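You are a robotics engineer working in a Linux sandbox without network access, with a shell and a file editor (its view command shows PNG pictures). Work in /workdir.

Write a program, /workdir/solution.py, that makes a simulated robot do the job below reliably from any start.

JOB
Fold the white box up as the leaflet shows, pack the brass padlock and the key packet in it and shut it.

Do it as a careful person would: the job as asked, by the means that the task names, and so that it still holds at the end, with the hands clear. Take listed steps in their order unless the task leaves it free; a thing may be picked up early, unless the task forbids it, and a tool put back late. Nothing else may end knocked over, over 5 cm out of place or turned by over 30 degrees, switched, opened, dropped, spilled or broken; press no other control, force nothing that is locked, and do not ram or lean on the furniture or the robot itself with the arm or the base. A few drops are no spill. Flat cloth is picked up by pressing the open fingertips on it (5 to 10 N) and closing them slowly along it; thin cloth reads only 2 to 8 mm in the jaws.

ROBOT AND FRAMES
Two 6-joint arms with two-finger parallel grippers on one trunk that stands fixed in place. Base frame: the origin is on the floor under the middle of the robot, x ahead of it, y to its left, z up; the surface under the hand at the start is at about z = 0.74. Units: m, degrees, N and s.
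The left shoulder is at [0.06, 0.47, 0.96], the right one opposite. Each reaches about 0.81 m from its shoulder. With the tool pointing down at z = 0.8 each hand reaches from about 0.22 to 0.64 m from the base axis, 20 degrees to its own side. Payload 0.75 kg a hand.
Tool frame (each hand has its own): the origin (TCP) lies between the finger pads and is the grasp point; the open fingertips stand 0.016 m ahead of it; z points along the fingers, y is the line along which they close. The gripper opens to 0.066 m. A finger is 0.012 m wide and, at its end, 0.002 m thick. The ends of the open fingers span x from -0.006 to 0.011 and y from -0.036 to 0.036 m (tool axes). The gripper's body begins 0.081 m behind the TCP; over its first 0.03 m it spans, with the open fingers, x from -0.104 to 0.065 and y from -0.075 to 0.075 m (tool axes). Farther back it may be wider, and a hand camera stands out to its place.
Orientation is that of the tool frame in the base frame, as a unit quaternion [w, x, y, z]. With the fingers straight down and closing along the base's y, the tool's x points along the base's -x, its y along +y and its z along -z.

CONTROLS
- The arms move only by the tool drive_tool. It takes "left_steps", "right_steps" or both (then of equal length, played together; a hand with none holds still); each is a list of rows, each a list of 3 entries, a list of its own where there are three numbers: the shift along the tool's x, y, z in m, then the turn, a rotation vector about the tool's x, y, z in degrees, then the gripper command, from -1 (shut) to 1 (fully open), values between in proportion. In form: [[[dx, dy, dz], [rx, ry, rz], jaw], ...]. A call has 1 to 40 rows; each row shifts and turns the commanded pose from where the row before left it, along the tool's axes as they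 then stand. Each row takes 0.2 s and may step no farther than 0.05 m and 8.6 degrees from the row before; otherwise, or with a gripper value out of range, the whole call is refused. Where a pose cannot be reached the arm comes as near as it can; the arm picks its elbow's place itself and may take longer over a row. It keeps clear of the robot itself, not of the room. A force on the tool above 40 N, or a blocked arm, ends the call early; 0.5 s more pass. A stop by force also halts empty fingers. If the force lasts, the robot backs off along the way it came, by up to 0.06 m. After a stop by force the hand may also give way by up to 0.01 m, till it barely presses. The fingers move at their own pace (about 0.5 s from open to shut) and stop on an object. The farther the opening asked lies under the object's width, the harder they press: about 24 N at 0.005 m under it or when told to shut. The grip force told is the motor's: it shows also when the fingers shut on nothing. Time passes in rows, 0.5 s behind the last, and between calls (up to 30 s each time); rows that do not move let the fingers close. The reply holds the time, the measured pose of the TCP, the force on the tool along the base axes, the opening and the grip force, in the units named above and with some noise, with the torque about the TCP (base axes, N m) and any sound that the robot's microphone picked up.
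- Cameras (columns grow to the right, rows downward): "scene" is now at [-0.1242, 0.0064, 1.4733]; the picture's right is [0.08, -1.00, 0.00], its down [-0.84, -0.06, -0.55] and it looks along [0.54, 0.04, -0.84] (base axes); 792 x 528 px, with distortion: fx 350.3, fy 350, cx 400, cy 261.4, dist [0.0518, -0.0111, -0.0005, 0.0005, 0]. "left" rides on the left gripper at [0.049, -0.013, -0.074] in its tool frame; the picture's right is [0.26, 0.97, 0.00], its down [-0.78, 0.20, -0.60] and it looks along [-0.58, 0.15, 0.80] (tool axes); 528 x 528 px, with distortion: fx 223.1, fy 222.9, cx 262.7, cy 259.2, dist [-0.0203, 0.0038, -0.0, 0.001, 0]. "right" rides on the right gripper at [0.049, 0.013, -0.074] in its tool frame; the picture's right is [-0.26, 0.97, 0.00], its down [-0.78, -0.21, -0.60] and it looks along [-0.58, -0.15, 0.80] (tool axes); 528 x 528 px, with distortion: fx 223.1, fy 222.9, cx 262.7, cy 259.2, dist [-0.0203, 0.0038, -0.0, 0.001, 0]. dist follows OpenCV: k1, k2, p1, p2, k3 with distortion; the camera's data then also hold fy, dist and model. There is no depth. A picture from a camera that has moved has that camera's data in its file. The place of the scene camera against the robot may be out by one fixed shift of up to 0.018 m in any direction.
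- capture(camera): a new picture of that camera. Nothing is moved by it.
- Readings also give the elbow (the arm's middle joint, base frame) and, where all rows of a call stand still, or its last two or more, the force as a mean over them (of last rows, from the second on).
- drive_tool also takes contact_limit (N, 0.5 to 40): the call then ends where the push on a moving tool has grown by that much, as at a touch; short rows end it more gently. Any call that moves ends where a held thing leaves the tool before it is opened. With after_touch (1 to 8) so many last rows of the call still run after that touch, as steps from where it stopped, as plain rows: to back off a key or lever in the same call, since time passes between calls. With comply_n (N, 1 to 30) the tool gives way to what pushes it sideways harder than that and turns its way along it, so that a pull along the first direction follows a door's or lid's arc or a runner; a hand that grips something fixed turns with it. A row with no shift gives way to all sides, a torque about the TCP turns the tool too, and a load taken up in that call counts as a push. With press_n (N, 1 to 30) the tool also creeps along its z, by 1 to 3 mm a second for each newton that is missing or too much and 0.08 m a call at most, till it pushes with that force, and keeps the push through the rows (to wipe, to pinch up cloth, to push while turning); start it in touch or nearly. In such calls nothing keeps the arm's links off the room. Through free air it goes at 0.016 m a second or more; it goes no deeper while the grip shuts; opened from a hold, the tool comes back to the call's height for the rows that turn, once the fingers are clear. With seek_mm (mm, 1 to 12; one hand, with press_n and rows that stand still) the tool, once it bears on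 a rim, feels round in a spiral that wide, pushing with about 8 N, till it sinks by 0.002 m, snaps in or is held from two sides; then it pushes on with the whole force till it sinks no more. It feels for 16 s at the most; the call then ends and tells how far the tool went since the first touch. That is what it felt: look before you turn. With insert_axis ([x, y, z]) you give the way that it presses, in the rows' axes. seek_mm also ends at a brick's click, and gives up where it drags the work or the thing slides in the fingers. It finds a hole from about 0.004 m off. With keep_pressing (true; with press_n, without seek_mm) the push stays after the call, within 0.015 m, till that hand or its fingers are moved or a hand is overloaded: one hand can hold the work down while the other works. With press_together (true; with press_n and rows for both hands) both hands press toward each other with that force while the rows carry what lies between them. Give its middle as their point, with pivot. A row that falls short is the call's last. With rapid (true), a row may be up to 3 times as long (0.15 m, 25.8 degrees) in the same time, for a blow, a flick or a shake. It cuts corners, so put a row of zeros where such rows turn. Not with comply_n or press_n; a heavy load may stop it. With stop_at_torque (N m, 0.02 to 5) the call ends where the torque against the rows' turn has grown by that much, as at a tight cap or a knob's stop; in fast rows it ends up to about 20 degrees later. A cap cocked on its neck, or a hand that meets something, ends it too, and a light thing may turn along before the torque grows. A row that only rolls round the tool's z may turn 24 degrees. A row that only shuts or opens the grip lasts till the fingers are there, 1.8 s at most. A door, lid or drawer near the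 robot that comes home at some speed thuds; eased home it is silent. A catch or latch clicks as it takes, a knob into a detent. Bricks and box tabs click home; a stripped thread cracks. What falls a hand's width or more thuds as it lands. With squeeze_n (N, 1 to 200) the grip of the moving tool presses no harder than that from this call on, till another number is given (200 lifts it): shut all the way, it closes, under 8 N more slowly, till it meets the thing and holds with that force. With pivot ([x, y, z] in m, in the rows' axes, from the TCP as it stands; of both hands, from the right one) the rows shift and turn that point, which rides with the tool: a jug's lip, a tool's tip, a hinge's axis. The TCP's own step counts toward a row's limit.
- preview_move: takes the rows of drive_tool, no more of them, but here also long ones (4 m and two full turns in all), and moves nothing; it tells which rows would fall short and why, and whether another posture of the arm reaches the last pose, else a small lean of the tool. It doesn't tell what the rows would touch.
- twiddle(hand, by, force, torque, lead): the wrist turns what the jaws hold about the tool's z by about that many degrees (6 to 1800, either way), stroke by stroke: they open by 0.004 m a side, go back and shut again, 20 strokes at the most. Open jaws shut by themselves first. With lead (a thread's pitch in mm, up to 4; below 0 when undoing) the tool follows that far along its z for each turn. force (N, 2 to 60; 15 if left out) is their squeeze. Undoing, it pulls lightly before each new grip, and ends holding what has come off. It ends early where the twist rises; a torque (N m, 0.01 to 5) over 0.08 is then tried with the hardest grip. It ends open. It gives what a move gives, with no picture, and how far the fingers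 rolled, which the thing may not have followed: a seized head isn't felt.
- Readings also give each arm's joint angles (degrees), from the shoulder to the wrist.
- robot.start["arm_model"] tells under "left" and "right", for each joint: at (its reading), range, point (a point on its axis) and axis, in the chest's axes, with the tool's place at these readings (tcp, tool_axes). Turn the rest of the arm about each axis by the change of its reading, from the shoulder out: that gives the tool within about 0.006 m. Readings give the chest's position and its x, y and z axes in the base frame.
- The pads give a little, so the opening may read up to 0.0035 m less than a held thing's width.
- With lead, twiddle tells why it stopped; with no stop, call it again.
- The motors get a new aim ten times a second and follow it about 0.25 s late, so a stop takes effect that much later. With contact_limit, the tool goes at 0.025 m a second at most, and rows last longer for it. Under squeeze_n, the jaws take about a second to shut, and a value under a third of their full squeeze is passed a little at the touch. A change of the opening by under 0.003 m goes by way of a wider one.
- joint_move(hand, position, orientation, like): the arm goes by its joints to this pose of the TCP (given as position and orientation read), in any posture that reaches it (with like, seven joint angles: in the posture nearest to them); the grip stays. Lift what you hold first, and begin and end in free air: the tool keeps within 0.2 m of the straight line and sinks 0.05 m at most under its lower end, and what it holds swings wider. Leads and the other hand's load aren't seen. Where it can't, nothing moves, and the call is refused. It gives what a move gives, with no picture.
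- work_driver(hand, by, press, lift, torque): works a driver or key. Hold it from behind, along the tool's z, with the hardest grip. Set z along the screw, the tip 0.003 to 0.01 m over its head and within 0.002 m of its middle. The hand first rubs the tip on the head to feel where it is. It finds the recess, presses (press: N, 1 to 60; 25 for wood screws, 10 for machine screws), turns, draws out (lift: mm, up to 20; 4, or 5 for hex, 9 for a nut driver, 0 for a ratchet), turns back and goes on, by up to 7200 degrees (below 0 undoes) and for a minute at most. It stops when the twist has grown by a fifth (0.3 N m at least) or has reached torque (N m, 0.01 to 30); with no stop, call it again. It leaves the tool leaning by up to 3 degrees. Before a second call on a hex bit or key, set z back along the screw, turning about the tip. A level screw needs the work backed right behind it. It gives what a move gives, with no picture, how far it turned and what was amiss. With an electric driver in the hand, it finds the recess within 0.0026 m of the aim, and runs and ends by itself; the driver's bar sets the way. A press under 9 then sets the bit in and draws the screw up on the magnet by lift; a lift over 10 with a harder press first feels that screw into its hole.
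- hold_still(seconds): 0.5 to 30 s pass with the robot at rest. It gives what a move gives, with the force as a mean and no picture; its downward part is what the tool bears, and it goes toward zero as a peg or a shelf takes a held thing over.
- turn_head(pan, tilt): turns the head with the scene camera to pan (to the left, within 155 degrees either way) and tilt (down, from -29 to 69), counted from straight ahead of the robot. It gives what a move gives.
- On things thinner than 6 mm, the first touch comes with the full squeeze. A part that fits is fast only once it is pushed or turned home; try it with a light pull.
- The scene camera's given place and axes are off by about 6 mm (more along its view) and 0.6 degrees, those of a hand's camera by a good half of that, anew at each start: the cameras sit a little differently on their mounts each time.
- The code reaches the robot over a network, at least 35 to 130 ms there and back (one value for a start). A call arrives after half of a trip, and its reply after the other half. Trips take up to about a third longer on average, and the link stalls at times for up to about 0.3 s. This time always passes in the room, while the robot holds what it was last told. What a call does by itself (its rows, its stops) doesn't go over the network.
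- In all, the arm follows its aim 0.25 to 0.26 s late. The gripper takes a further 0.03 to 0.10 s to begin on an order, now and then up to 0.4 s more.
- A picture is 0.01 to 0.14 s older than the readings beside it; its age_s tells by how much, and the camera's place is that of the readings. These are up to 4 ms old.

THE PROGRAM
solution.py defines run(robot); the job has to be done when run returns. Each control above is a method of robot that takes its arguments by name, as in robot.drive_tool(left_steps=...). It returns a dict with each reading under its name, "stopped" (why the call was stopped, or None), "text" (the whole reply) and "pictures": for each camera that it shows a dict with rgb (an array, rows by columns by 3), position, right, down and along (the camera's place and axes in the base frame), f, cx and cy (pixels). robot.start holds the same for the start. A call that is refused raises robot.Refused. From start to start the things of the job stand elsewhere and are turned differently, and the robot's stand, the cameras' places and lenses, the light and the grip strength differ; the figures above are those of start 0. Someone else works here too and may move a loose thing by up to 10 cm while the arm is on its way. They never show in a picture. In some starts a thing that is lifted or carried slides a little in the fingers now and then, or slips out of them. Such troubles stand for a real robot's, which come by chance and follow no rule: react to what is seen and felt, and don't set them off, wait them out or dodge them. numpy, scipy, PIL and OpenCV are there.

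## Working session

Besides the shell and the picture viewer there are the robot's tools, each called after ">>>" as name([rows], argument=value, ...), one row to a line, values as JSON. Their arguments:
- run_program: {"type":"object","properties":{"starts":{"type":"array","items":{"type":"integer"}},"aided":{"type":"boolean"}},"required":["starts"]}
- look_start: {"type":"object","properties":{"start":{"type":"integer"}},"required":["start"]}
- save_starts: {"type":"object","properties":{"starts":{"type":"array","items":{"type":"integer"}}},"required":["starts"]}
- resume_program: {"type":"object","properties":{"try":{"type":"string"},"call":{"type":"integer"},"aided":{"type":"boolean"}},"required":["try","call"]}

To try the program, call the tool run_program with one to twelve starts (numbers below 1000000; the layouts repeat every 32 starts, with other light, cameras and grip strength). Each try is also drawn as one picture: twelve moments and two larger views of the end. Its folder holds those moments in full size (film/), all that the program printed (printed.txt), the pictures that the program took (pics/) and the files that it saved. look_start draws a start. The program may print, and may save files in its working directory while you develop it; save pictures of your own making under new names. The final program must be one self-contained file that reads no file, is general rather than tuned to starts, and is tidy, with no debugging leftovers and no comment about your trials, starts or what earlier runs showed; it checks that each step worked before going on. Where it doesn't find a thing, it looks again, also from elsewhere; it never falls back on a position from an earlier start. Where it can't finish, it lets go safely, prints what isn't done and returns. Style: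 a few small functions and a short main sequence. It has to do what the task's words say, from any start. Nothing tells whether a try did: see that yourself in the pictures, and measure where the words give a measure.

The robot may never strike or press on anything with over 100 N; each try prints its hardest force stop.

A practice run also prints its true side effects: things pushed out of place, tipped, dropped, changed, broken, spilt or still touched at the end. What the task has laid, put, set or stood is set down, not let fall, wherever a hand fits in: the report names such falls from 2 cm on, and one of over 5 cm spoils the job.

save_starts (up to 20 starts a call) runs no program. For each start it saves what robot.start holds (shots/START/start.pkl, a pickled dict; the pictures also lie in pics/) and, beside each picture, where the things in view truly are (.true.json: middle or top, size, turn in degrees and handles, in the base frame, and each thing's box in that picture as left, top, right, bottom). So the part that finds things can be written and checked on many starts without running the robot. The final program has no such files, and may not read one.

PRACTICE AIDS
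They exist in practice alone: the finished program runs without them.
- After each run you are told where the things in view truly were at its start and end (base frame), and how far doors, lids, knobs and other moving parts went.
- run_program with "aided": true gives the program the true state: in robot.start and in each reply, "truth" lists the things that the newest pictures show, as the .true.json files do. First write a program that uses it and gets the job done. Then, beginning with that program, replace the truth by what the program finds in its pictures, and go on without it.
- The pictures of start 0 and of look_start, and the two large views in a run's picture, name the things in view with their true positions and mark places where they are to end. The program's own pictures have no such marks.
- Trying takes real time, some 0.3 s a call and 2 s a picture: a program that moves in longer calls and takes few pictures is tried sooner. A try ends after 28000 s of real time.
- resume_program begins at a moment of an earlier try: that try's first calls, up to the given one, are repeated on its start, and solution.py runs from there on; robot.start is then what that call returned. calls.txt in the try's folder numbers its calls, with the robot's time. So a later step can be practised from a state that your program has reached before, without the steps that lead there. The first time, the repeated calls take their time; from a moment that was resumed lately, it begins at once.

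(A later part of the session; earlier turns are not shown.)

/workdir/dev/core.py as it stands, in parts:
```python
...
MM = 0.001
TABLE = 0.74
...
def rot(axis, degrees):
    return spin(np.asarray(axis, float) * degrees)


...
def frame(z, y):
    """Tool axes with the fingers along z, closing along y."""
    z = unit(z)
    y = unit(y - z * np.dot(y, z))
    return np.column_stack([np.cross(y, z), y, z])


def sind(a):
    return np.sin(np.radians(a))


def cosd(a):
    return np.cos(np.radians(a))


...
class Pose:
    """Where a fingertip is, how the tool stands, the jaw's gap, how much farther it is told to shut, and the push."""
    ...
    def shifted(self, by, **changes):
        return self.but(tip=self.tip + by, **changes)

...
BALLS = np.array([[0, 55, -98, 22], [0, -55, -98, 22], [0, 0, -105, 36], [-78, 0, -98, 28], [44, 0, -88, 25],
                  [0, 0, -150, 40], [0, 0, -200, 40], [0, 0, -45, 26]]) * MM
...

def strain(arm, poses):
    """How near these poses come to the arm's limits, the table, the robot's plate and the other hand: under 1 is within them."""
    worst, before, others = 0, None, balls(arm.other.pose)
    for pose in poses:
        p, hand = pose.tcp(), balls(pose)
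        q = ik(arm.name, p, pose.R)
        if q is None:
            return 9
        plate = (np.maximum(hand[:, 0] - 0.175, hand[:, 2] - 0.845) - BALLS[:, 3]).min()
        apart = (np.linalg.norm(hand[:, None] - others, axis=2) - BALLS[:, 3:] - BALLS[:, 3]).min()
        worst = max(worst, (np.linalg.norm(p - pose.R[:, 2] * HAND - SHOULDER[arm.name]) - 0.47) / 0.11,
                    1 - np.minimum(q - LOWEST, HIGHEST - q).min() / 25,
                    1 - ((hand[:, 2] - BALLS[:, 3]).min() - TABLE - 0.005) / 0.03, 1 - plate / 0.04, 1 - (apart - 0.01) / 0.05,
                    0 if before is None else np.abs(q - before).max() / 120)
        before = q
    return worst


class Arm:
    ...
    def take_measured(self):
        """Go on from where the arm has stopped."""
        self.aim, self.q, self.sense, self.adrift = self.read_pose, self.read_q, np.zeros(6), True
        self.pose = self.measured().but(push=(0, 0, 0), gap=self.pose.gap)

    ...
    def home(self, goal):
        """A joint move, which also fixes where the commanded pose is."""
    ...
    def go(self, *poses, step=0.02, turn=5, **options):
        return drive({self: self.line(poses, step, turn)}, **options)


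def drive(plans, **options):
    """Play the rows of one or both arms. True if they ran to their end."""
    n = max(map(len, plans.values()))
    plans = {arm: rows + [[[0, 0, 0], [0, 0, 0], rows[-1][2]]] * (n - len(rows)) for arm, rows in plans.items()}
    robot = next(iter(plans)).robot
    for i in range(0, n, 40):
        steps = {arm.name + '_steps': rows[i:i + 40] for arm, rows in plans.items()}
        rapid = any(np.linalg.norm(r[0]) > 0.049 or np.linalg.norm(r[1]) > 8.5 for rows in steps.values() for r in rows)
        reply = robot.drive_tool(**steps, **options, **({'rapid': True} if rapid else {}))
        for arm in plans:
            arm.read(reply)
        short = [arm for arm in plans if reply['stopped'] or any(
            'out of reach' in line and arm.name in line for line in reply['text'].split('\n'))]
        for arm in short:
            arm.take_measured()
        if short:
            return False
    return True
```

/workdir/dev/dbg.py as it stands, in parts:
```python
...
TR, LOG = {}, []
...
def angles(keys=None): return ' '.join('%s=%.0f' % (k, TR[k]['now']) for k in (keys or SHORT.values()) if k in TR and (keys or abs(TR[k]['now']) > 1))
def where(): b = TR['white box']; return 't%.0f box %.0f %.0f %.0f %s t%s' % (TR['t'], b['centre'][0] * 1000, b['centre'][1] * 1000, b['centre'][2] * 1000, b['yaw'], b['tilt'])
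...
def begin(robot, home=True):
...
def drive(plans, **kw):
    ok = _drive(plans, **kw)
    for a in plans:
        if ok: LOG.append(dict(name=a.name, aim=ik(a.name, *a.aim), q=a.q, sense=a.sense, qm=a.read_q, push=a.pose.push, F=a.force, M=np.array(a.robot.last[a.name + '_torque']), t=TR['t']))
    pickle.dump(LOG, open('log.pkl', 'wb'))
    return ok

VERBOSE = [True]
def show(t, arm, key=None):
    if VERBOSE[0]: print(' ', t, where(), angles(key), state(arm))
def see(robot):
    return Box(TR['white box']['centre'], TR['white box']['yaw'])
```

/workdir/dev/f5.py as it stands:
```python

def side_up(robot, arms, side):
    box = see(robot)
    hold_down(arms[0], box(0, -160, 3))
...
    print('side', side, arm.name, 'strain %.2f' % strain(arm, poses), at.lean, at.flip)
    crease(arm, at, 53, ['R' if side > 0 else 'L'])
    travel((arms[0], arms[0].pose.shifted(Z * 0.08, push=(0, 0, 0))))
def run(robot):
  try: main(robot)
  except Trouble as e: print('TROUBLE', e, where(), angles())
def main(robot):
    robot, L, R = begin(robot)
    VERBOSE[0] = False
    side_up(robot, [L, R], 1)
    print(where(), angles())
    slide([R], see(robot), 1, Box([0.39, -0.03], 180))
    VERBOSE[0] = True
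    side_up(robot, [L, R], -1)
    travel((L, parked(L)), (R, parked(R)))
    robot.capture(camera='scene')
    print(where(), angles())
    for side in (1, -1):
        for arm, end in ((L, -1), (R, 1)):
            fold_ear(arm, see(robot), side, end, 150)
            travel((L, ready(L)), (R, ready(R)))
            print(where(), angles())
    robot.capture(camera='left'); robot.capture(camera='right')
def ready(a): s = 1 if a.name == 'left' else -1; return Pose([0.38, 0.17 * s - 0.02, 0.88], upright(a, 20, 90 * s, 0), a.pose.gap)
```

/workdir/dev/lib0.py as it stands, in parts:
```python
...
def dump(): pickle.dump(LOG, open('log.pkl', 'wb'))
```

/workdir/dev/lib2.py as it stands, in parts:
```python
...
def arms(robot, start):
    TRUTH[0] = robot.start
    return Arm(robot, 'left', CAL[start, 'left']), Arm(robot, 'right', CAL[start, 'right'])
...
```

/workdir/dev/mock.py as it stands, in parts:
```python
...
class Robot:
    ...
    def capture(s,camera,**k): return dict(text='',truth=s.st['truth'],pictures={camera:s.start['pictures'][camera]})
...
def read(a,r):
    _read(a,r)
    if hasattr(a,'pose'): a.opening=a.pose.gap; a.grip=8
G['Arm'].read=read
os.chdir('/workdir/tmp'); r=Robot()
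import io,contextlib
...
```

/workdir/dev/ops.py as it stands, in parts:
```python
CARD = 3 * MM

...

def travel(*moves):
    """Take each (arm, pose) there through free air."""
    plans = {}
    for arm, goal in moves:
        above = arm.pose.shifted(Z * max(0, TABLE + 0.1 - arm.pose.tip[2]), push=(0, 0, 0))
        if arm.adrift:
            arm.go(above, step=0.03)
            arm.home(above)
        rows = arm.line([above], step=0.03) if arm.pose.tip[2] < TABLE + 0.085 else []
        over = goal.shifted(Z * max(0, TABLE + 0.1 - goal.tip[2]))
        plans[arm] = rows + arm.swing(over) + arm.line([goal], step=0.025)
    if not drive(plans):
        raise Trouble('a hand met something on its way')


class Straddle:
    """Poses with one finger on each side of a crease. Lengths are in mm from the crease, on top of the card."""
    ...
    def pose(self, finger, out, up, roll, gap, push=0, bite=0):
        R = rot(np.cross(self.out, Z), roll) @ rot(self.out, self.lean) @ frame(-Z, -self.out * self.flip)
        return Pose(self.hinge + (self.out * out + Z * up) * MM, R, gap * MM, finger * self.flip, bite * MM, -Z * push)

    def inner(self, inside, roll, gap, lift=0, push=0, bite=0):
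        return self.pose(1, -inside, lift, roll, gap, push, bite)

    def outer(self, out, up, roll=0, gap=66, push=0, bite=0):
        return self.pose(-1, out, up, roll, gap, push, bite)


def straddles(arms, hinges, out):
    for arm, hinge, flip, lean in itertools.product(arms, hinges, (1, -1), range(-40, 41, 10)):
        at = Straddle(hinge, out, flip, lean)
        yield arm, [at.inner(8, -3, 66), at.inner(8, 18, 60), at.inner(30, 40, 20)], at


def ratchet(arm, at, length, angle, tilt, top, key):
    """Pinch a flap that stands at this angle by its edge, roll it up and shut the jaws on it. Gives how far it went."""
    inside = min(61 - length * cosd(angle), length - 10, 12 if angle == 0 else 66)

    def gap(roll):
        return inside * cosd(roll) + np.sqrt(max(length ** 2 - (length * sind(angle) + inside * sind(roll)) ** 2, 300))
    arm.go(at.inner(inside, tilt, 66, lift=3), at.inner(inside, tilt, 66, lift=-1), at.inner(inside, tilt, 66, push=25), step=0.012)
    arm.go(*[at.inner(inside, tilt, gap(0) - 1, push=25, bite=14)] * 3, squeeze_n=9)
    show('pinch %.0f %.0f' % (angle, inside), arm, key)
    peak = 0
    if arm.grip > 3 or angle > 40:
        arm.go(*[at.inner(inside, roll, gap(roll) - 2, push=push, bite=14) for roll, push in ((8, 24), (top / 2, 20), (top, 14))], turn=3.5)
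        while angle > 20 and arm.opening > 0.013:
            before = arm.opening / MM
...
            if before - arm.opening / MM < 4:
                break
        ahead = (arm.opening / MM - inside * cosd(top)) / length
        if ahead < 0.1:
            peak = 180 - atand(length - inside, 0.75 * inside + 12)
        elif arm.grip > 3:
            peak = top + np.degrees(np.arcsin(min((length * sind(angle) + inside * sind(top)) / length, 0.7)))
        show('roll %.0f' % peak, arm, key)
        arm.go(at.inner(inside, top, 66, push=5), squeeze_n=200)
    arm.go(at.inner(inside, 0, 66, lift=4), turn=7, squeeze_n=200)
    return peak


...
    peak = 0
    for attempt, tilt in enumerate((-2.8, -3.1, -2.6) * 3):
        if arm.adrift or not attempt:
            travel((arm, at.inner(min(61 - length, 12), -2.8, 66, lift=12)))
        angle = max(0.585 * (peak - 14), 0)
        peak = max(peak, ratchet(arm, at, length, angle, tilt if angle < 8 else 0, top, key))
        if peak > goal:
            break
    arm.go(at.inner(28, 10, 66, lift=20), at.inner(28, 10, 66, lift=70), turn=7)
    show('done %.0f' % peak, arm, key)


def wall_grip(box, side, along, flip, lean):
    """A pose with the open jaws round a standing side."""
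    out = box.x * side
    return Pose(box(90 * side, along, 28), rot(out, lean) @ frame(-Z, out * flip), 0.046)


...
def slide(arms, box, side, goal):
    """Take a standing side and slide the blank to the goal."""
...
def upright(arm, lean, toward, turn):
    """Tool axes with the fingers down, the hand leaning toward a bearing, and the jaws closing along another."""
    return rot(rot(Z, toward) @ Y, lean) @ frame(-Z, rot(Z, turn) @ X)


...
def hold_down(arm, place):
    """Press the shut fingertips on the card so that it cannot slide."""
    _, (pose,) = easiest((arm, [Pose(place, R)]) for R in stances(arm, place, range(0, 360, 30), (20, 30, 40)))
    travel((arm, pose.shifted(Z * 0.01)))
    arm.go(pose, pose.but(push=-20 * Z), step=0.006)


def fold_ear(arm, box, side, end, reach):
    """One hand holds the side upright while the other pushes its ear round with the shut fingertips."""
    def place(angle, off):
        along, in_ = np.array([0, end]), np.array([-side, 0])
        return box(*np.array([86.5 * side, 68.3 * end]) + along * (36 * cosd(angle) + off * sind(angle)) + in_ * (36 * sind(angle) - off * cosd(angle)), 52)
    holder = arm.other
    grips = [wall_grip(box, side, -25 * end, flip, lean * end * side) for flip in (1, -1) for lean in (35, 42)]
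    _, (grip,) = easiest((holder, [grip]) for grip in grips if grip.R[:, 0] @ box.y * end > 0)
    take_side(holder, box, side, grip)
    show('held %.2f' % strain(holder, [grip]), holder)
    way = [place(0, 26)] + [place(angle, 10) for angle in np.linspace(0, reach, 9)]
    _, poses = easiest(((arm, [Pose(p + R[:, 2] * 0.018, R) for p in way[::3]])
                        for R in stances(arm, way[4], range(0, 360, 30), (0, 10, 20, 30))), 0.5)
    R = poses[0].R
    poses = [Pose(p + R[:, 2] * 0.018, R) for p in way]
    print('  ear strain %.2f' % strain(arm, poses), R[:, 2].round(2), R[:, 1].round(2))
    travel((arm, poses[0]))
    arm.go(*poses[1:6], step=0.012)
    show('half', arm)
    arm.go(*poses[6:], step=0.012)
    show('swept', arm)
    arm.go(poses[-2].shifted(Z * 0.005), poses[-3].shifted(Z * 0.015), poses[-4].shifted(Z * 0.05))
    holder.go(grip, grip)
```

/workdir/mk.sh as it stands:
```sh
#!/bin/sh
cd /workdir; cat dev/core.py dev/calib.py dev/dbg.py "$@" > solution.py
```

>>> run_program(starts=[1,27], aided=true)

```text
start 1: the program ran to its end; ended at 188 s after 98 calls; force stops 0; side effects: none; picture: runs/039_start1/film.png
truly, at the start (base frame, m): white box middle [0.422, -0.065, 0.741], turned 173.0 degrees; brass padlock middle [0.492, 0.198, 0.748], turned 16.0 degrees; white box inside top [0.422, -0.066, 0.743], turned 173.0 degrees; key packet middle [0.41, 0.216, 0.748], turned 3.0 degrees; white box right side middle [0.31, -0.051, 0.741], turned to -0.0 degrees (shut 90.0, open 0.0); white box inner wall middle [0.441, 0.092, 0.741], turned to -0.0 degrees (shut 90.0, open 0.0); white box right back ear middle [0.298, -0.148, 0.741], turned to 0.0 degrees (shut 90.0, open 0.0); white box right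 front ear middle [0.322, 0.046, 0.741], turned to -0.0 degrees (shut 90.0, open 0.0); white box back wall middle [0.41, -0.162, 0.741], turned to -0.0 degrees (shut 90.0, open 0.0); white box wall top middle [0.438, 0.063, 0.741], turned to -0.0 degrees (shut 90.0, open 0.0); white box front wall middle [0.434, 0.033, 0.741], turned to -0.0 degrees (shut 90.0, open 0.0); white box right lid wing middle [0.298, -0.245, 0.741], turned to 0.0 degrees (shut 90.0, open 0.0); white box left side middle [0.535, -0.078, 0.741], turned to -0.0 degrees (shut 90.0, open 0.0); white box lid middle [0.399, -0.254, 0.741], turned to 0.0 degrees (shut 90.0, open 0.0); white box left back ear middle [0.523, -0.175, 0.741], turned to 0.0 degrees (shut 90.0, open 0.0); white box left front ear middle [0.546, 0.019, 0.741], turned to -0.0 degrees (shut 90.0, open 0.0)
truly, at the end (base frame, m): white box middle [0.392, -0.03, 0.742], turned 175.0 degrees; brass padlock middle [0.492, 0.198, 0.748], turned 16.0 degrees; white box inside top [0.392, -0.032, 0.743], turned 175.0 degrees; key packet middle [0.41, 0.216, 0.748], turned 3.0 degrees; white box lid middle [0.375, -0.221, 0.741], turned to 0.0 degrees (shut 90.0, open 0.0); white box inner wall middle [0.406, 0.127, 0.742], turned to 0.2 degrees (shut 90.0, open 0.0); white box left back ear middle [0.459, -0.113, 0.778], turned to 73.7 degrees (shut 90.0, open 0.0); white box right front ear middle [0.322, 0.06, 0.777], turned to 58.6 degrees (shut 90.0, open 0.0); white box wall top middle [0.403, 0.097, 0.742], turned to -0.1 degrees (shut 90.0, open 0.0); white box right back ear middle [0.311, -0.099, 0.779], turned to 75.2 degrees (shut 90.0, open 0.0); white box back wall middle [0.384, -0.128, 0.742], turned to -0.0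 degrees (shut 90.0, open 0.0); white box front wall middle [0.401, 0.068, 0.742], turned to 0.1 degrees (shut 90.0, open 0.0); white box left lid wing middle [0.477, -0.233, 0.742], turned to 0.1 degrees (shut 90.0, open 0.0); white box left front ear middle [0.475, 0.046, 0.777], turned to 59.0 degrees (shut 90.0, open 0.0); white box right lid wing middle [0.274, -0.215, 0.742], turned to 0.2 degrees (shut 90.0, open 0.0); white box lid flap middle [0.368, -0.309, 0.742], turned to 0.0 degrees (shut 90.0, open 0.0)
truly, parts that move: white box right side turns from 90 (shut) to 0 (open) degrees: -0 at the start, -0 to 123.5 on the way, 60.7 at the end; white box inner wall turns from 90 (shut) to 0 (open) degrees: -0 at the start, -0 to 0.5 on the way, 0.2 at the end; white box right back ear turns from 90 (shut) to 0 (open) degrees: 0 at the start, 0 to 149.8 on the way, 75.2 at the end; white box right front ear turns from 90 (shut) to 0 (open) degrees: -0 at the start, -0 to 148 on the way, 58.6 at the end; white box back wall turns from 90 (shut) to 0 (open) degrees: -0 at the start, -0.1 to 0.1 on the way, -0 at the end; white box wall top turns from 90 (shut) to 0 (open) degrees: -0 at the start, -0.4 to -0 on the way, -0.1 at the end; white box front wall turns from 90 (shut) to 0 (open) degrees: -0 at the start, -0.1 to 0.1 on the way, 0.1 at the end; white box right lid wing turns from 90 (shut) to 0 (open) degrees: 0 at the start, 0 to 0.2 on the way, 0.2 at the end
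 -1  0] F[15 12 13] g54.8/7
  roll 46 t77 box 392 -34 741 177.0 t0 L=46 r e[ 4 -4  2] r[ 1  1 -1] F[8 6 1] g47.8/8
  pinch 18 11 t84 box 391 -34 741 177.0 t0 L=18 r e[ 1 -2  0] r[ 0  0 -1] F[11  8 15] g52.6/8
  roll 67 t87 box 389 -35 741 176.0 t0 L=60 r e[ 3 -2  3] r[ 1  1 -1] F[7 7 1] g44.9/7
  pinch 31 15 t94 box 389 -35 741 176.0 t0 L=26 r e[ 2 -3  0] r[0 0 0] F[ 2  2 18] g50.2/6
  roll 84 t99 box 388 -35 741 175.0 t0 L=72 r e[ 5 -3  3] r[ 1  0 -1] F[ 3  0 14] g39.8/8
  pinch 41 21 t105 box 387 -35 741 175.0 t0 L=36 r e[ 2 -2  0] r[0 0 0] F[-3 -3 19] g48.2/4
  roll 131 t110 box 387 -35 741 175.0 t0 L=123 r e[ 6 -4  1] r[ 0  0 -1] F[5 3 7] g5.4/0
  done 131 t115 box 387 -35 742 175.0 t0 L=63 r e[-2 -1 -1] r[0 0 0] F[ 1  2 -6] g65.8/0
t120 box 386 -32 742 176.0 t0 R=61 L=63
  held 0.22 t124 box 384 -29 741 177.0 t0 R=90 L=62 r e[-1  2  2] r[0 0 1] F[-7 -6  7] g2.2/21
  ear strain 0.58 [ 0.  0. -1.] [-0.5   0.87  0.  ]
  half t129 box 389 -35 741 174.0 t0 R=91 L=62 rf=70 l e[-5  0  1] r[ 0  0 -1] F[-10  12   4] g0.2/15
  swept t131 box 389 -35 741 174.0 t0 R=90 L=62 rf=148 l e[3 5 1] r[0 0 0] F[-6 15  4] g0.2/16
t136 box 389 -34 741 174.0 t0 R=61 L=62 rf=75
  held 0.05 t141 box 389 -34 741 174.0 t0 R=89 L=62 rf=58 l e[-1 -1  3] r[0 0 0] F[-7  9  7] g2.2/21
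  ear strain 0.60 [ 0.  0. -1.] [0.5  0.87 0.  ]
  half t146 box 392 -31 741 176.0 t0 R=90 L=62 rf=58 rb=68 r e[-4  0  0] r[0 0 1] F[ -8 -10   3] g0.0/14
  swept t148 box 393 -31 741 176.0 t0 R=90 L=62 rf=58 rb=150 r e[ 3 -5 -1] r[0 0 0] F[ -5 -12   2] g0.0/15
t155 box 393 -32 741 175.0 t0 R=62 L=62 rf=58 rb=76
  held 0.14 t158 box 396 -31 742 175.0 t0 R=61 L=90 rf=58 rb=75 r e[3 0 3] r[0 0 0] F[12  7 -7] g1.8/21
  ear strain 0.67 [ 0.24 -0.24 -0.94] [ 0.46 -0.82  0.33]
  half t163 box 392 -30 742 176.0 t0 R=61 L=90 rf=58 lf=58 rb=75 l e[8 6 4] r[ 0 -1  1] F[11 -9 -4] g0.2/13
  swept t165 box 395 -33 741 175.0 t0 R=61 L=89 rf=58 lf=151 rb=75 l e[4 6 1] r[1 0 1] F[-11  15   3] g0.2/13
t170 box 392 -32 742 175.0 t0 R=61 L=63 rf=58 lf=76 rb=75
  held 0.77 t174 box 396 -33 742 175.0 t0 R=61 L=90 rf=59 lf=59 rb=75 l e[3 0 5] r[0 0 0] F[ 16 -14   0] g2.0/21
  ear strain 0.59 [ 0.16 -0.06 -0.98] [0.86 0.5  0.11]
  half t179 box 392 -32 742 174.0 t0 R=61 L=91 rf=59 lf=59 rb=75 lb=56 r e[ 4 -6  1] r[ 0  0 -1] F[ -9 -12   4] g0.0/12
  swept t181 box 395 -31 742 174.0 t0 R=61 L=90 rf=59 lf=59 rb=75 lb=145 r e[ 1 -5  0] r[0 0 0] F[-11 -13   3] g0.0/12
t188 box 392 -30 742 175.0 t0 R=61 L=64 rf=59 lf=59 rb=75 lb=74

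start 27: the program ran to its end; ended at 212 s after 112 calls; force stops 0; side effects: none; picture: runs/039_start27/film.png
truly, at the start (base frame, m): white box middle [0.407, -0.038, 0.741], turned -168.0 degrees; brass padlock middle [0.44, 0.208, 0.748], turned -31.0 degrees; white box inside top [0.407, -0.039, 0.743], turned -168.0 degrees; key packet middle [0.602, 0.157, 0.748], turned -13.0 degrees; white box inner wall middle [0.374, 0.117, 0.741], turned to -0.0 degrees (shut 90.0, open 0.0); white box wall top middle [0.38, 0.088, 0.741], turned to -0.0 degrees (shut 90.0, open 0.0); white box front wall middle [0.386, 0.059, 0.741], turned to -0.0 degrees (shut 90.0, open 0.0); white box left front ear middle [0.497, 0.081, 0.741], turned to -0.0 degrees (shut 90.0, open 0.0); white box right front ear middle [0.276, 0.034, 0.741], turned to -0.0 degrees (shut 90.0, open 0.0); white box right side middle [0.296, -0.061, 0.741], turned to -0.0 degrees (shut 90.0, open 0.0); white box right back ear middle [0.316, -0.157, 0.741], turned to 0.0 degrees (shut 90.0, open 0.0); white box back wall middle [0.427, -0.134, 0.741], turned to -0.0 degrees (shut 90.0, open 0.0); white box left side middle [0.517, -0.014, 0.741], turned to -0.0 degrees (shut 90.0, open 0.0); white box right lid wing middle [0.347, -0.249, 0.741], turned to 0.0 degrees (shut 90.0, open 0.0); lever key middle [0.366, 0.527, 0.781], turned -90.0 degrees; white box lid middle [0.447, -0.225, 0.741], turned to 0.0 degrees (shut 90.0, open 0.0)
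truly, at the end (base frame, m): white box middle [0.453, -0.005, 0.741], turned 178.0 degrees; brass padlock middle [0.441, 0.217, 0.748], turned -20.0 degrees; white box inside top [0.453, -0.006, 0.743], turned 178.0 degrees; key packet middle [0.602, 0.157, 0.748], turned -13.0 degrees; white box right lid wing middle [0.343, -0.195, 0.742], turned to 0.1 degrees (shut 90.0, open 0.0); white box lid middle [0.445, -0.196, 0.742], turned to -0.0 degrees (shut 90.0, open 0.0); white box right front ear middle [0.353, 0.097, 0.762], turned to -0.0 degrees (shut 90.0, open 0.0); white box right back ear middle [0.345, -0.098, 0.761], turned to -1.3 degrees (shut 90.0, open 0.0); white box lid flap middle [0.442, -0.284, 0.742], turned to 0.0 degrees (shut 90.0, open 0.0); white box inner wall middle [0.46, 0.153, 0.742], turned to 0.1 degrees (shut 90.0, open 0.0); white box back wall middle [0.449, -0.103, 0.742], turned to 0.0 degrees (shut 90.0, open 0.0); white box wall top middle [0.458, 0.123, 0.742], turned to -0.1 degrees (shut 90.0, open 0.0); white box front wall middle [0.457, 0.093, 0.742], turned to 0.0 degrees (shut 90.0, open 0.0); white box right side middle [0.349, 0.0, 0.762], turned to 49.4 degrees (shut 90.0, open 0.0); white box left lid wing middle [0.547, -0.203, 0.742], turned to 0.0 degrees (shut 90.0, open 0.0); white box left back ear middle [0.556, -0.107, 0.759], turned to -1.2 degrees (shut 90.0, open 0.0)
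truly, parts that move: white box inner wall turns from 90 (shut) to 0 (open) degrees: -0 at the start, -0 to 0.4 on the way, 0.1 at the end; white box wall top turns from 90 (shut) to 0 (open) degrees: -0 at the start, -0.4 to -0 on the way, -0.1 at the end; white box front wall turns from 90 (shut) to 0 (open) degrees: -0 at the start, -0.1 to 0.1 on the way, 0 at the end; white box left front ear turns from 90 (shut) to 0 (open) degrees: -0 at the start, -0 to -0 on the way, -0 at the end; white box right front ear turns from 90 (shut) to 0 (open) degrees: -0 at the start, -0 to -0 on the way, -0 at the end; white box right side turns from 90 (shut) to 0 (open) degrees: -0 at the start, -0 to 131.9 on the way, 49.4 at the end; white box right back ear turns from 90 (shut) to 0 (open) degrees: 0 at the start, -3.6 to 0.1 on the way, -1.3 at the end; white box back wall turns from 90 (shut) to 0 (open) degrees: -0 at the start, -0 to 0.1 on the way, 0 at the end
 6 -1] g48.2/7
  pinch 18 11 t101 box 390 -32 741 178.0 t0 L=22 r e[ 0 -4 -1] r[-1  0  0] F[ 3  2 19] g49.6/10
  roll 67 t104 box 388 -32 741 178.0 t0 L=62 r e[ 0 -2  1] r[ 1  1 -1] F[7 6 1] g45.4/6
  pinch 31 15 t111 box 387 -32 741 177.0 t0 L=27 r e[ 0 -4 -1] r[-1  0  0] F[ 0  1 18] g51.2/2
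  pinch 31 15 t116 box 387 -32 741 177.0 t0 L=28 r e[ 0 -2 -1] r[-1  0  0] F[ 8  6 16] g49.5/9
  roll 84 t120 box 384 -32 741 176.0 t0 L=71 r e[-1 -2  2] r[ 1  0 -1] F[ 4  1 10] g41.7/8
  pinch 41 21 t127 box 384 -32 741 176.0 t0 L=34 r e[ 2 -4 -1] r[-1  0  0] F[ 1  1 16] g47.4/1
  ! 130.7 stopped in row 13 (right hand): the held thing left the tool; the commanded pose is now the measured one
  roll 131 t132 box 386 -32 741 177.0 t0 L=113 r e[ 3 -4  2] r[ 1  0 -1] F[2 0 5] g13.0/1
  done 131 t137 box 384 -32 741 176.0 t0 L=55 r e[ 1  3 10] r[1 0 0] F[ 1  1 -5] g66.1/0
t143 box 384 -31 741 176.0 t0 R=64 L=55
  held 0.23 t147 box 382 -28 741 176.0 t0 R=90 L=55 r e[-2  2  3] r[1 0 0] F[-6 -7  8] g1.8/33
  ear strain 0.58 [ 0.  0. -1.] [-0.5   0.87  0.  ]
  half t152 box 383 -28 741 176.0 t0 R=90 L=55 l e[ 10 -10  26] r[-3 -2  0] F[-6 10  1] g0.2/25
  swept t155 box 383 -28 741 176.0 t0 R=90 L=55 l e[10 -9 28] r[-2 -2  1] F[-7 13  2] g0.2/25
t160 box 383 -28 742 176.0 t0 R=65 L=55
  held 0.11 t164 box 383 -28 742 176.0 t0 R=65 L=55 l e[ 12 -11  26] r[-3 -2  1] F[-6  6  5] g0.0/24
  ear strain 0.56 [ 0.  0. -1.] [0.5  0.87 0.  ]
  half t169 box 451 -10 742 180.0 t0 R=41 L=55 rb=-3 r e[-1  0  0] r[0 0 0] F[-7 -8  3] g0.0/24
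  swept t171 box 463 -4 741 177.0 t0 R=49 L=54 rb=-1 r e[ 0 -2 -1] r[0 0 0] F[ -7 -11   1] g0.0/24
t178 box 463 -4 741 177.0 t0 R=49 L=54 rb=-1
  held 0.88 t181 box 448 -5 741 178.0 t0 R=49 L=42 rb=-1 r e[ 0 -2  2] r[0 0 0] F[20 11 -8] g0.1/24
  ear strain 0.67 [ 0.39 -0.31 -0.87] [-0.76  0.42 -0.49]
  half t187 box 448 -5 741 178.0 t0 R=49 L=42 rb=-1 l e[10 -9 34] r[-3 -2  1] F[ 4 -4 -8] g0.0/24
  swept t189 box 448 -5 741 178.0 t0 R=49 L=42 rb=-1 l e[10 -8 35] r[-2 -2  1] F[-11  11   3] g0.0/24
t194 box 453 -5 741 178.0 t0 R=49 L=36 rb=-1
  held 0.99 t199 box 453 -5 741 178.0 t0 R=49 L=42 rb=-1 l e[12 -9 35] r[-2 -3  0] F[ 19 -13  -6] g0.0/25
  ear strain 0.59 [ 0.49  0.08 -0.87] [0.74 0.48 0.47]
  half t204 box 453 -5 741 178.0 t0 R=49 L=42 rb=-1 lb=-1 r e[ 1 -1  3] r[ 0  0 -1] F[-7 -7  2] g0.1/26
  swept t206 box 453 -5 741 178.0 t0 R=49 L=42 rb=-1 lb=-1 r e[-1 -1  2] r[0 0 0] F[-10 -12   2] g0.1/26
t212 box 453 -5 741 178.0 t0 R=49 L=42 rb=-1 lb=-1
```

```bash
cd /workdir
python3 - <<'E'
s=open('dev/core.py').read()
s=s.replace('''def strain(arm, poses):
    """How near these poses come to the arm's limits, the table, the robot's plate and the other hand: under 1 is within them."""''','''def strain(arm, poses, rims=None):
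    """How near these poses come to the arm's limits, the table, the robot's plate, the other hand and the given points.

    Under 1 is within bounds."""''')
s=s.replace('''        worst = max(worst, (np.linalg.norm(p - pose.R''','''        if rims is not None:
            apart = min(apart, (np.linalg.norm(hand[:-1, None] - rims, axis=2) - BALLS[:-1, 3:]).min() + 0.015)
        worst = max(worst, (np.linalg.norm(p - pose.R''')
a=s.index("        short = [arm for arm in plans")
s=s[:a]+'''        if reply['stopped'] or 'out of reach' in reply['text']:
            first = next(iter(plans))
            for arm in (first, first.other):
                arm.read(reply)
                arm.take_measured()
            return False
    return True
'''
open('dev/core.py','w').write(s)
s=open('dev/ops.py').read()
a=s.index('CARD = 3'); b=s.index('def travel')
s='''

# ---------------------------------------------------------------- the box

CARD = 3 * MM


def mirrored(half):
    return half + [(-x, y) for x, y in reversed(half)]


# Each panel of the flat blank, in mm: the panel it hangs on, the way out across its crease, how far out that is, and its outline.
PANELS = {
    'floor': (None, (0, 0), 0, mirrored([(86.5, -71.6), (86.5, 71.6)])),
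    'front': ('floor', (0, -1), 71.6, mirrored([(87, -124.7), (87, -71.6)])),
    'top': ('front', (0, -1), 124.7, mirrored([(85, -131.5), (85, -124.7)])),
    'inner': ('top', (0, -1), 131.5, mirrored([(30, -182.6), (31, -185.7), (64, -185.7), (65, -182.6), (82.5, -182.6), (84.6, -131.5)])),
    'back': ('floor', (0, 1), 71.6, mirrored([(86.5, 71.6), (86.5, 124.4)])),
    'lid': ('back', (0, 1), 124.4, mirrored([(82, 124.4), (82, 257.5)])),
    'flap': ('lid', (0, 1), 257.5, mirrored([(77.5, 257.5), (65.5, 301.6)])),
}
for s in (1, -1):
    PANELS['side', s] = 'floor', (s, 0), 86.5, [(86.5 * s, -68.3), (139.5 * s, -68.3), (139.5 * s, 68.3), (86.5 * s, 68.3)]
    PANELS['wing', s] = 'lid', (s, 0), 82, [(x * s, y) for x, y in (
        (82, 131), (90, 132.5), (99, 138), (108, 148), (117, 161.5), (126.6, 180), (126.6, 232.7), (82, 250.4))]
    for e in (1, -1):
        PANELS['ear', s, e] = ('side', s), (0, e), 68.3, [(x * s, y * e) for x, y in (
            (89.5, 68.3), (137.6, 68.3), (137.6, 107.5), (128, 127.8), (89.5, 127.8))]


class Box:
    """Where the blank lies and how far each crease is bent. Its x runs across it and its y toward the lid."""

    def __init__(self, centre, yaw, bends=None):
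        self.centre, self.yaw, self.bends = np.array([centre[0], centre[1], TABLE]), yaw, dict(bends or {})
        self.R = rot(Z, yaw)
        self.x, self.y = self.R[:, 0], self.R[:, 1]

    def __call__(self, x, y, z=0):
        """The place so many mm from the middle of the floor's underside."""
        return self.centre + self.R @ [x, y, z] * MM

    def placed(self):
        """For each panel, the turn and shift that take the middle of its card from the flat blank to the base frame."""
        frames = {None: (self.R, self(0, 0, 1.5))}
        for name, (parent, out, far, _) in PANELS.items():
            R, t = frames[parent]
            bend, crease = rot((out[1], -out[0], 0), self.bends.get(name, 0)), np.array([*out, 0]) * far * MM
            frames[name] = R @ bend, t + R @ (crease - bend @ crease)
        return frames

    def rims(self, but=()):
        """Points along the edges of the panels."""
        frames, points = self.placed(), []
        for name, (_, _, _, outline) in PANELS.items():
            flat = np.c_[outline, np.zeros(len(outline))] * MM
            along = np.vstack([flat + (np.roll(flat, 1, 0) - flat) * t for t in np.arange(5) / 5])
            points += [] if name in but else [along @ frames[name][0].T + frames[name][1]]
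        return np.vstack(points)


def easiest(options, uprightness=0, rims=None):
    """Of (arm, poses, anything) choices, the one that strains its arm least and, if that is asked for, leans least."""
    return min(options, key=lambda option: max(strain(option[0], option[1], rims), 0.6 * bool(uprightness))
               + uprightness * np.arccos(min(1, -option[1][0].R[2, 2])))


'''+s[b:]
s=s.replace("wall_grip(box, side, -25 * end, flip, lean * end * side) for flip in (1, -1) for lean in (35, 42)]","wall_grip(box, side, 0, flip, lean * end * side) for flip in (1, -1) for lean in (33, 38)]")
s=s.replace('''def crease(arm, at, length, key, goal=115, top=40):
    peak = 0
    for attempt, tilt in enumerate((-2.8, -3.1, -2.6) * 3):
        if arm.adrift or not attempt:
''','''def crease(arm, at, length, key, hold, goal=115, top=40):
    peak = 0
    for attempt, tilt in enumerate((-2.8, -3.1, -2.6) * 3):
        if arm.adrift or not attempt:
            hold_down(arm.other, hold) if attempt else 0
''')
s+='''

def raise_front(arm, box):
    """Lift the inner wall's edge, get under it, stand the front wall up and bend the inner wall over it."""
    hold = box(0, 170, 3)
    hold_down(arm.other, hold)
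    _, poses, at = easiest(((arm, [at.inner(10, -3, 66), at.inner(10, 36, 58)], at) for _, _, at in
                            straddles([arm], [box(x, -131.5, 3) for x in (-12, 0, 12)], -box.y)), 0.3, box.rims())
    print('inner', at.lean, at.flip, '%.2f' % strain(arm, poses, box.rims()))
    crease(arm, at, 51.1, ['I', 'T', 'F'], hold, goal=30, top=36)

    def way(at):
        poses = [at.outer(122, 12, -45, 0), at.outer(122, -0.5, -45, 0), at.outer(90, -0.5, -45, 0)]
        poses += [at.outer(88 * cosd(a), 88 * sind(a), -45 + a / 3, 0) for a in range(15, 91, 15)]
        return poses + [at.outer(-4 - 30 * sind(a), 54 + 30 * cosd(a), -12, 0) for a in (30, 60, 90, 120)]
    _, poses, at = easiest((arm, way(at), at) for at in (Straddle(box(0, -71.6, 3), -box.y, flip, lean) for flip in (1, -1) for lean in (-10, 0, 10)))
    print('arc', at.lean, at.flip, '%.2f' % strain(arm, poses))
    travel((arm, poses[0]))
    arm.go(*poses[1:3], step=0.008)
    show('under', arm)
    arm.go(*poses[3:9], step=0.012)
    show('up', arm)
    arm.go(*poses[9:11], step=0.008)
    show('half', arm)
    arm.robot.capture(camera='right')
    arm.go(*poses[11:], step=0.008)
    show('bent', arm)
    arm.robot.capture(camera='right')
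    arm.go(*poses[11:7:-1], at.outer(30, 110, -20, 0))
    show('free', arm)


def roll_in(arm, box):
    """One finger backs the front wall while the other rolls the inner wall down until its tabs click."""
    def way(at):
        return [at.outer(75, 42, -58), at.outer(34, 22, -58), at.outer(15, 33, -58), at.outer(1.5, 39, -58), at.outer(1.5, 39, -58, 42),
                at.outer(1.5, 38, -30, 36), at.outer(1.5, 27, -3, 34), at.outer(1.5, 15, 0, 28), at.outer(1.5, 14, 0, 10, bite=10)]
    _, poses, at = easiest((arm, way(at), at) for at in (Straddle(box(0, -71.6, 3), -box.y, flip, lean) for flip in (1, -1) for lean in (-10, 0, 10)))
    print('roll', at.lean, at.flip, '%.2f' % strain(arm, poses))
    travel((arm, poses[0]))
    for i, j in ((1, 4), (4, 6), (6, 8), (8, 9)):
        arm.go(*poses[i:j], poses[j - 1], step=0.008, turn=4, squeeze_n=200)
        show('r%d' % j, arm)
        arm.robot.capture(camera='right')
    arm.go(at.outer(8, 14, 0, 26), at.outer(8, 14, 0, 26), at.outer(8, 80, 0, 26))
    show('free', arm)
'''
open('dev/ops.py','w').write(s)
s=open('dev/dbg.py').read()
s=s.replace('''def see(robot):
    return Box(TR['white box']['centre'], TR['white box']['yaw'])''','''KEYS = dict(R=('side', 1), L=('side', -1), rf=('ear', 1, -1), lf=('ear', -1, -1), rb=('ear', 1, 1), lb=('ear', -1, 1), F='front', T='top', I='inner', B='back', lid='lid', flap='flap', rw=('wing', 1), lw=('wing', -1))
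def see(robot):
    return Box(TR['white box']['centre'], TR['white box']['yaw'], {v: TR[k]['now'] for k, v in KEYS.items() if k in TR})
def ready(a): s = 1 if a.name == 'left' else -1; return Pose([0.38, 0.17 * s - 0.02, 0.88], upright(a, 20, 90 * s, 0), a.pose.gap)
def run(robot):
    try: main(robot)
    except Trouble as e: print('TROUBLE', e, where(), angles())
def resume(robot):
    robot, L, R = begin(robot, False)
    for a in (L, R): a.home(a.pose.shifted(Z * 0.01))
    return robot, L, R''')
s=s.replace("    pickle.dump(LOG, open('log.pkl', 'wb'))\n","")
open('dev/dbg.py','w').write(s)
open('dev/f6.py','w').write('''
def side_up(robot, arms, side):
    box = see(robot)
    hold_down(arms[0], box(0, -160, 3))
    arm, poses, at = easiest(straddles(arms[1:], [box(86.5 * side, y, 3) for y in (0, 45)], box.x * side), 0.3)
    crease(arm, at, 53, ['R' if side > 0 else 'L'], box(0, -160, 3), goal=140)
    travel((arms[0], arms[0].pose.shifted(Z * 0.08, push=(0, 0, 0))))
    print(where(), angles())
def main(robot):
    robot, L, R = begin(robot)
    VERBOSE[0] = False
    side_up(robot, [L, R], 1)
    slide([R], see(robot), 1, Box([0.39, -0.03], 180))
    side_up(robot, [L, R], -1)
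    slide([R], see(robot), 1, Box([0.385, -0.02], 180))
    for side in (1, -1):
        for arm, end in ((R, 1), (L, -1)):
            travel((L, ready(L)), (R, ready(R)))
            fold_ear(arm, see(robot), side, end, 155)
    travel((L, ready(L)), (R, ready(R)))
    robot.capture(camera='left')
    print(where(), angles())
    VERBOSE[0] = True
    raise_front(L, see(robot))
    roll_in(L, see(robot))
    travel((L, ready(L)), (R, ready(R)))
    robot.capture(camera='left'); robot.capture(camera='right')
''')
s=open('dev/ops.py').read()
s=s.replace("        while angle > 20 and arm.opening > 0.013:\n            before = arm.opening / MM\n            arm.go(at.inner(inside, top, max(before - 11, 10), push=8, bite=4))\n            if before - arm.opening / MM < 4:","        while angle > 20 and arm.opening > 0.013 and not arm.adrift:\n            before = arm.opening / MM\n            arm.go(at.inner(inside, top, max(before - 11, 10), push=8, bite=4))\n            if before - arm.opening / MM < 4:")
s=s.replace("    print('  ear strain %.2f' % strain(arm, poses), R[:, 2].round(2), R[:, 1].round(2))\n","    show('ear strain %.2f' % strain(arm, poses), arm)\n")
open('dev/ops.py','w').write(s)
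E
./mk.sh dev/ops.py dev/f6.py && python3 dev/mock.py 27 v | grep -v "^  [a-z].* box" | head -40
```

```text
t0 box 407 -38 741 -168.0 t0 
t0 box 407 -38 741 -168.0 t0 
t0 box 407 -38 741 -168.0 t0 
inner -40 -1 0.60
arc 0 -1 0.67
roll 0 -1 0.84
ok rows 898
left [ -70.  -13.   56. -119.   15. -153.] [-16.  58. 128.  65.  82.  69.]
right [ 13. -11.  46. -27.  26. -48.] [ 60.  68. 120. 129.  85. 131.]
```

```bash
cd /workdir && python3 - <<'E'
s=open('dev/mock.py').read()
s=s.replace("os.chdir(","""def setnow(**k):
    for t in r.st['truth']:
        if G['SHORT'].get(t['name']) in k: t['now']=k[G['SHORT'][t['name']]]
def wrap(name,after):
    f=G.get(name)
    def g(*a,**k):
        o=f(*a,**k); after(*a); return o
    if f: G[name]=g
def slid(arms,box,side,goal):
    for t in r.st['truth']:
        if t['name']=='white box': t['centre']=list(goal.centre); t['yaw']=goal.yaw
wrap('slide',slid); wrap('fold_ear',lambda *a:setnow(R=70,L=70,rf=75,lf=75,rb=75,lb=75))
os.chdir(""")
open('dev/mock.py','w').write(s)
E
python3 dev/mock.py 1 v | grep -v "^  [a-z].* box" | head -40
```

```text
t0 box 422 -65 741 173.0 t0 
t0 box 390 -30 740 180 t0 
t0 box 385 -20 740 180 t0 R=70 L=70 rf=75 lf=75 rb=75 lb=75
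inner -20 1 0.56
arc -10 -1 0.49
roll 0 -1 0.66
ok rows 876
left [ -63.  -13.   60. -111.   17. -121.] [-16.  55. 127.  36.  79. 115.]
right [  16.  -10.   49. -109.   13.  -65.] [ 60.  61. 119.  75.  85. 149.]
```

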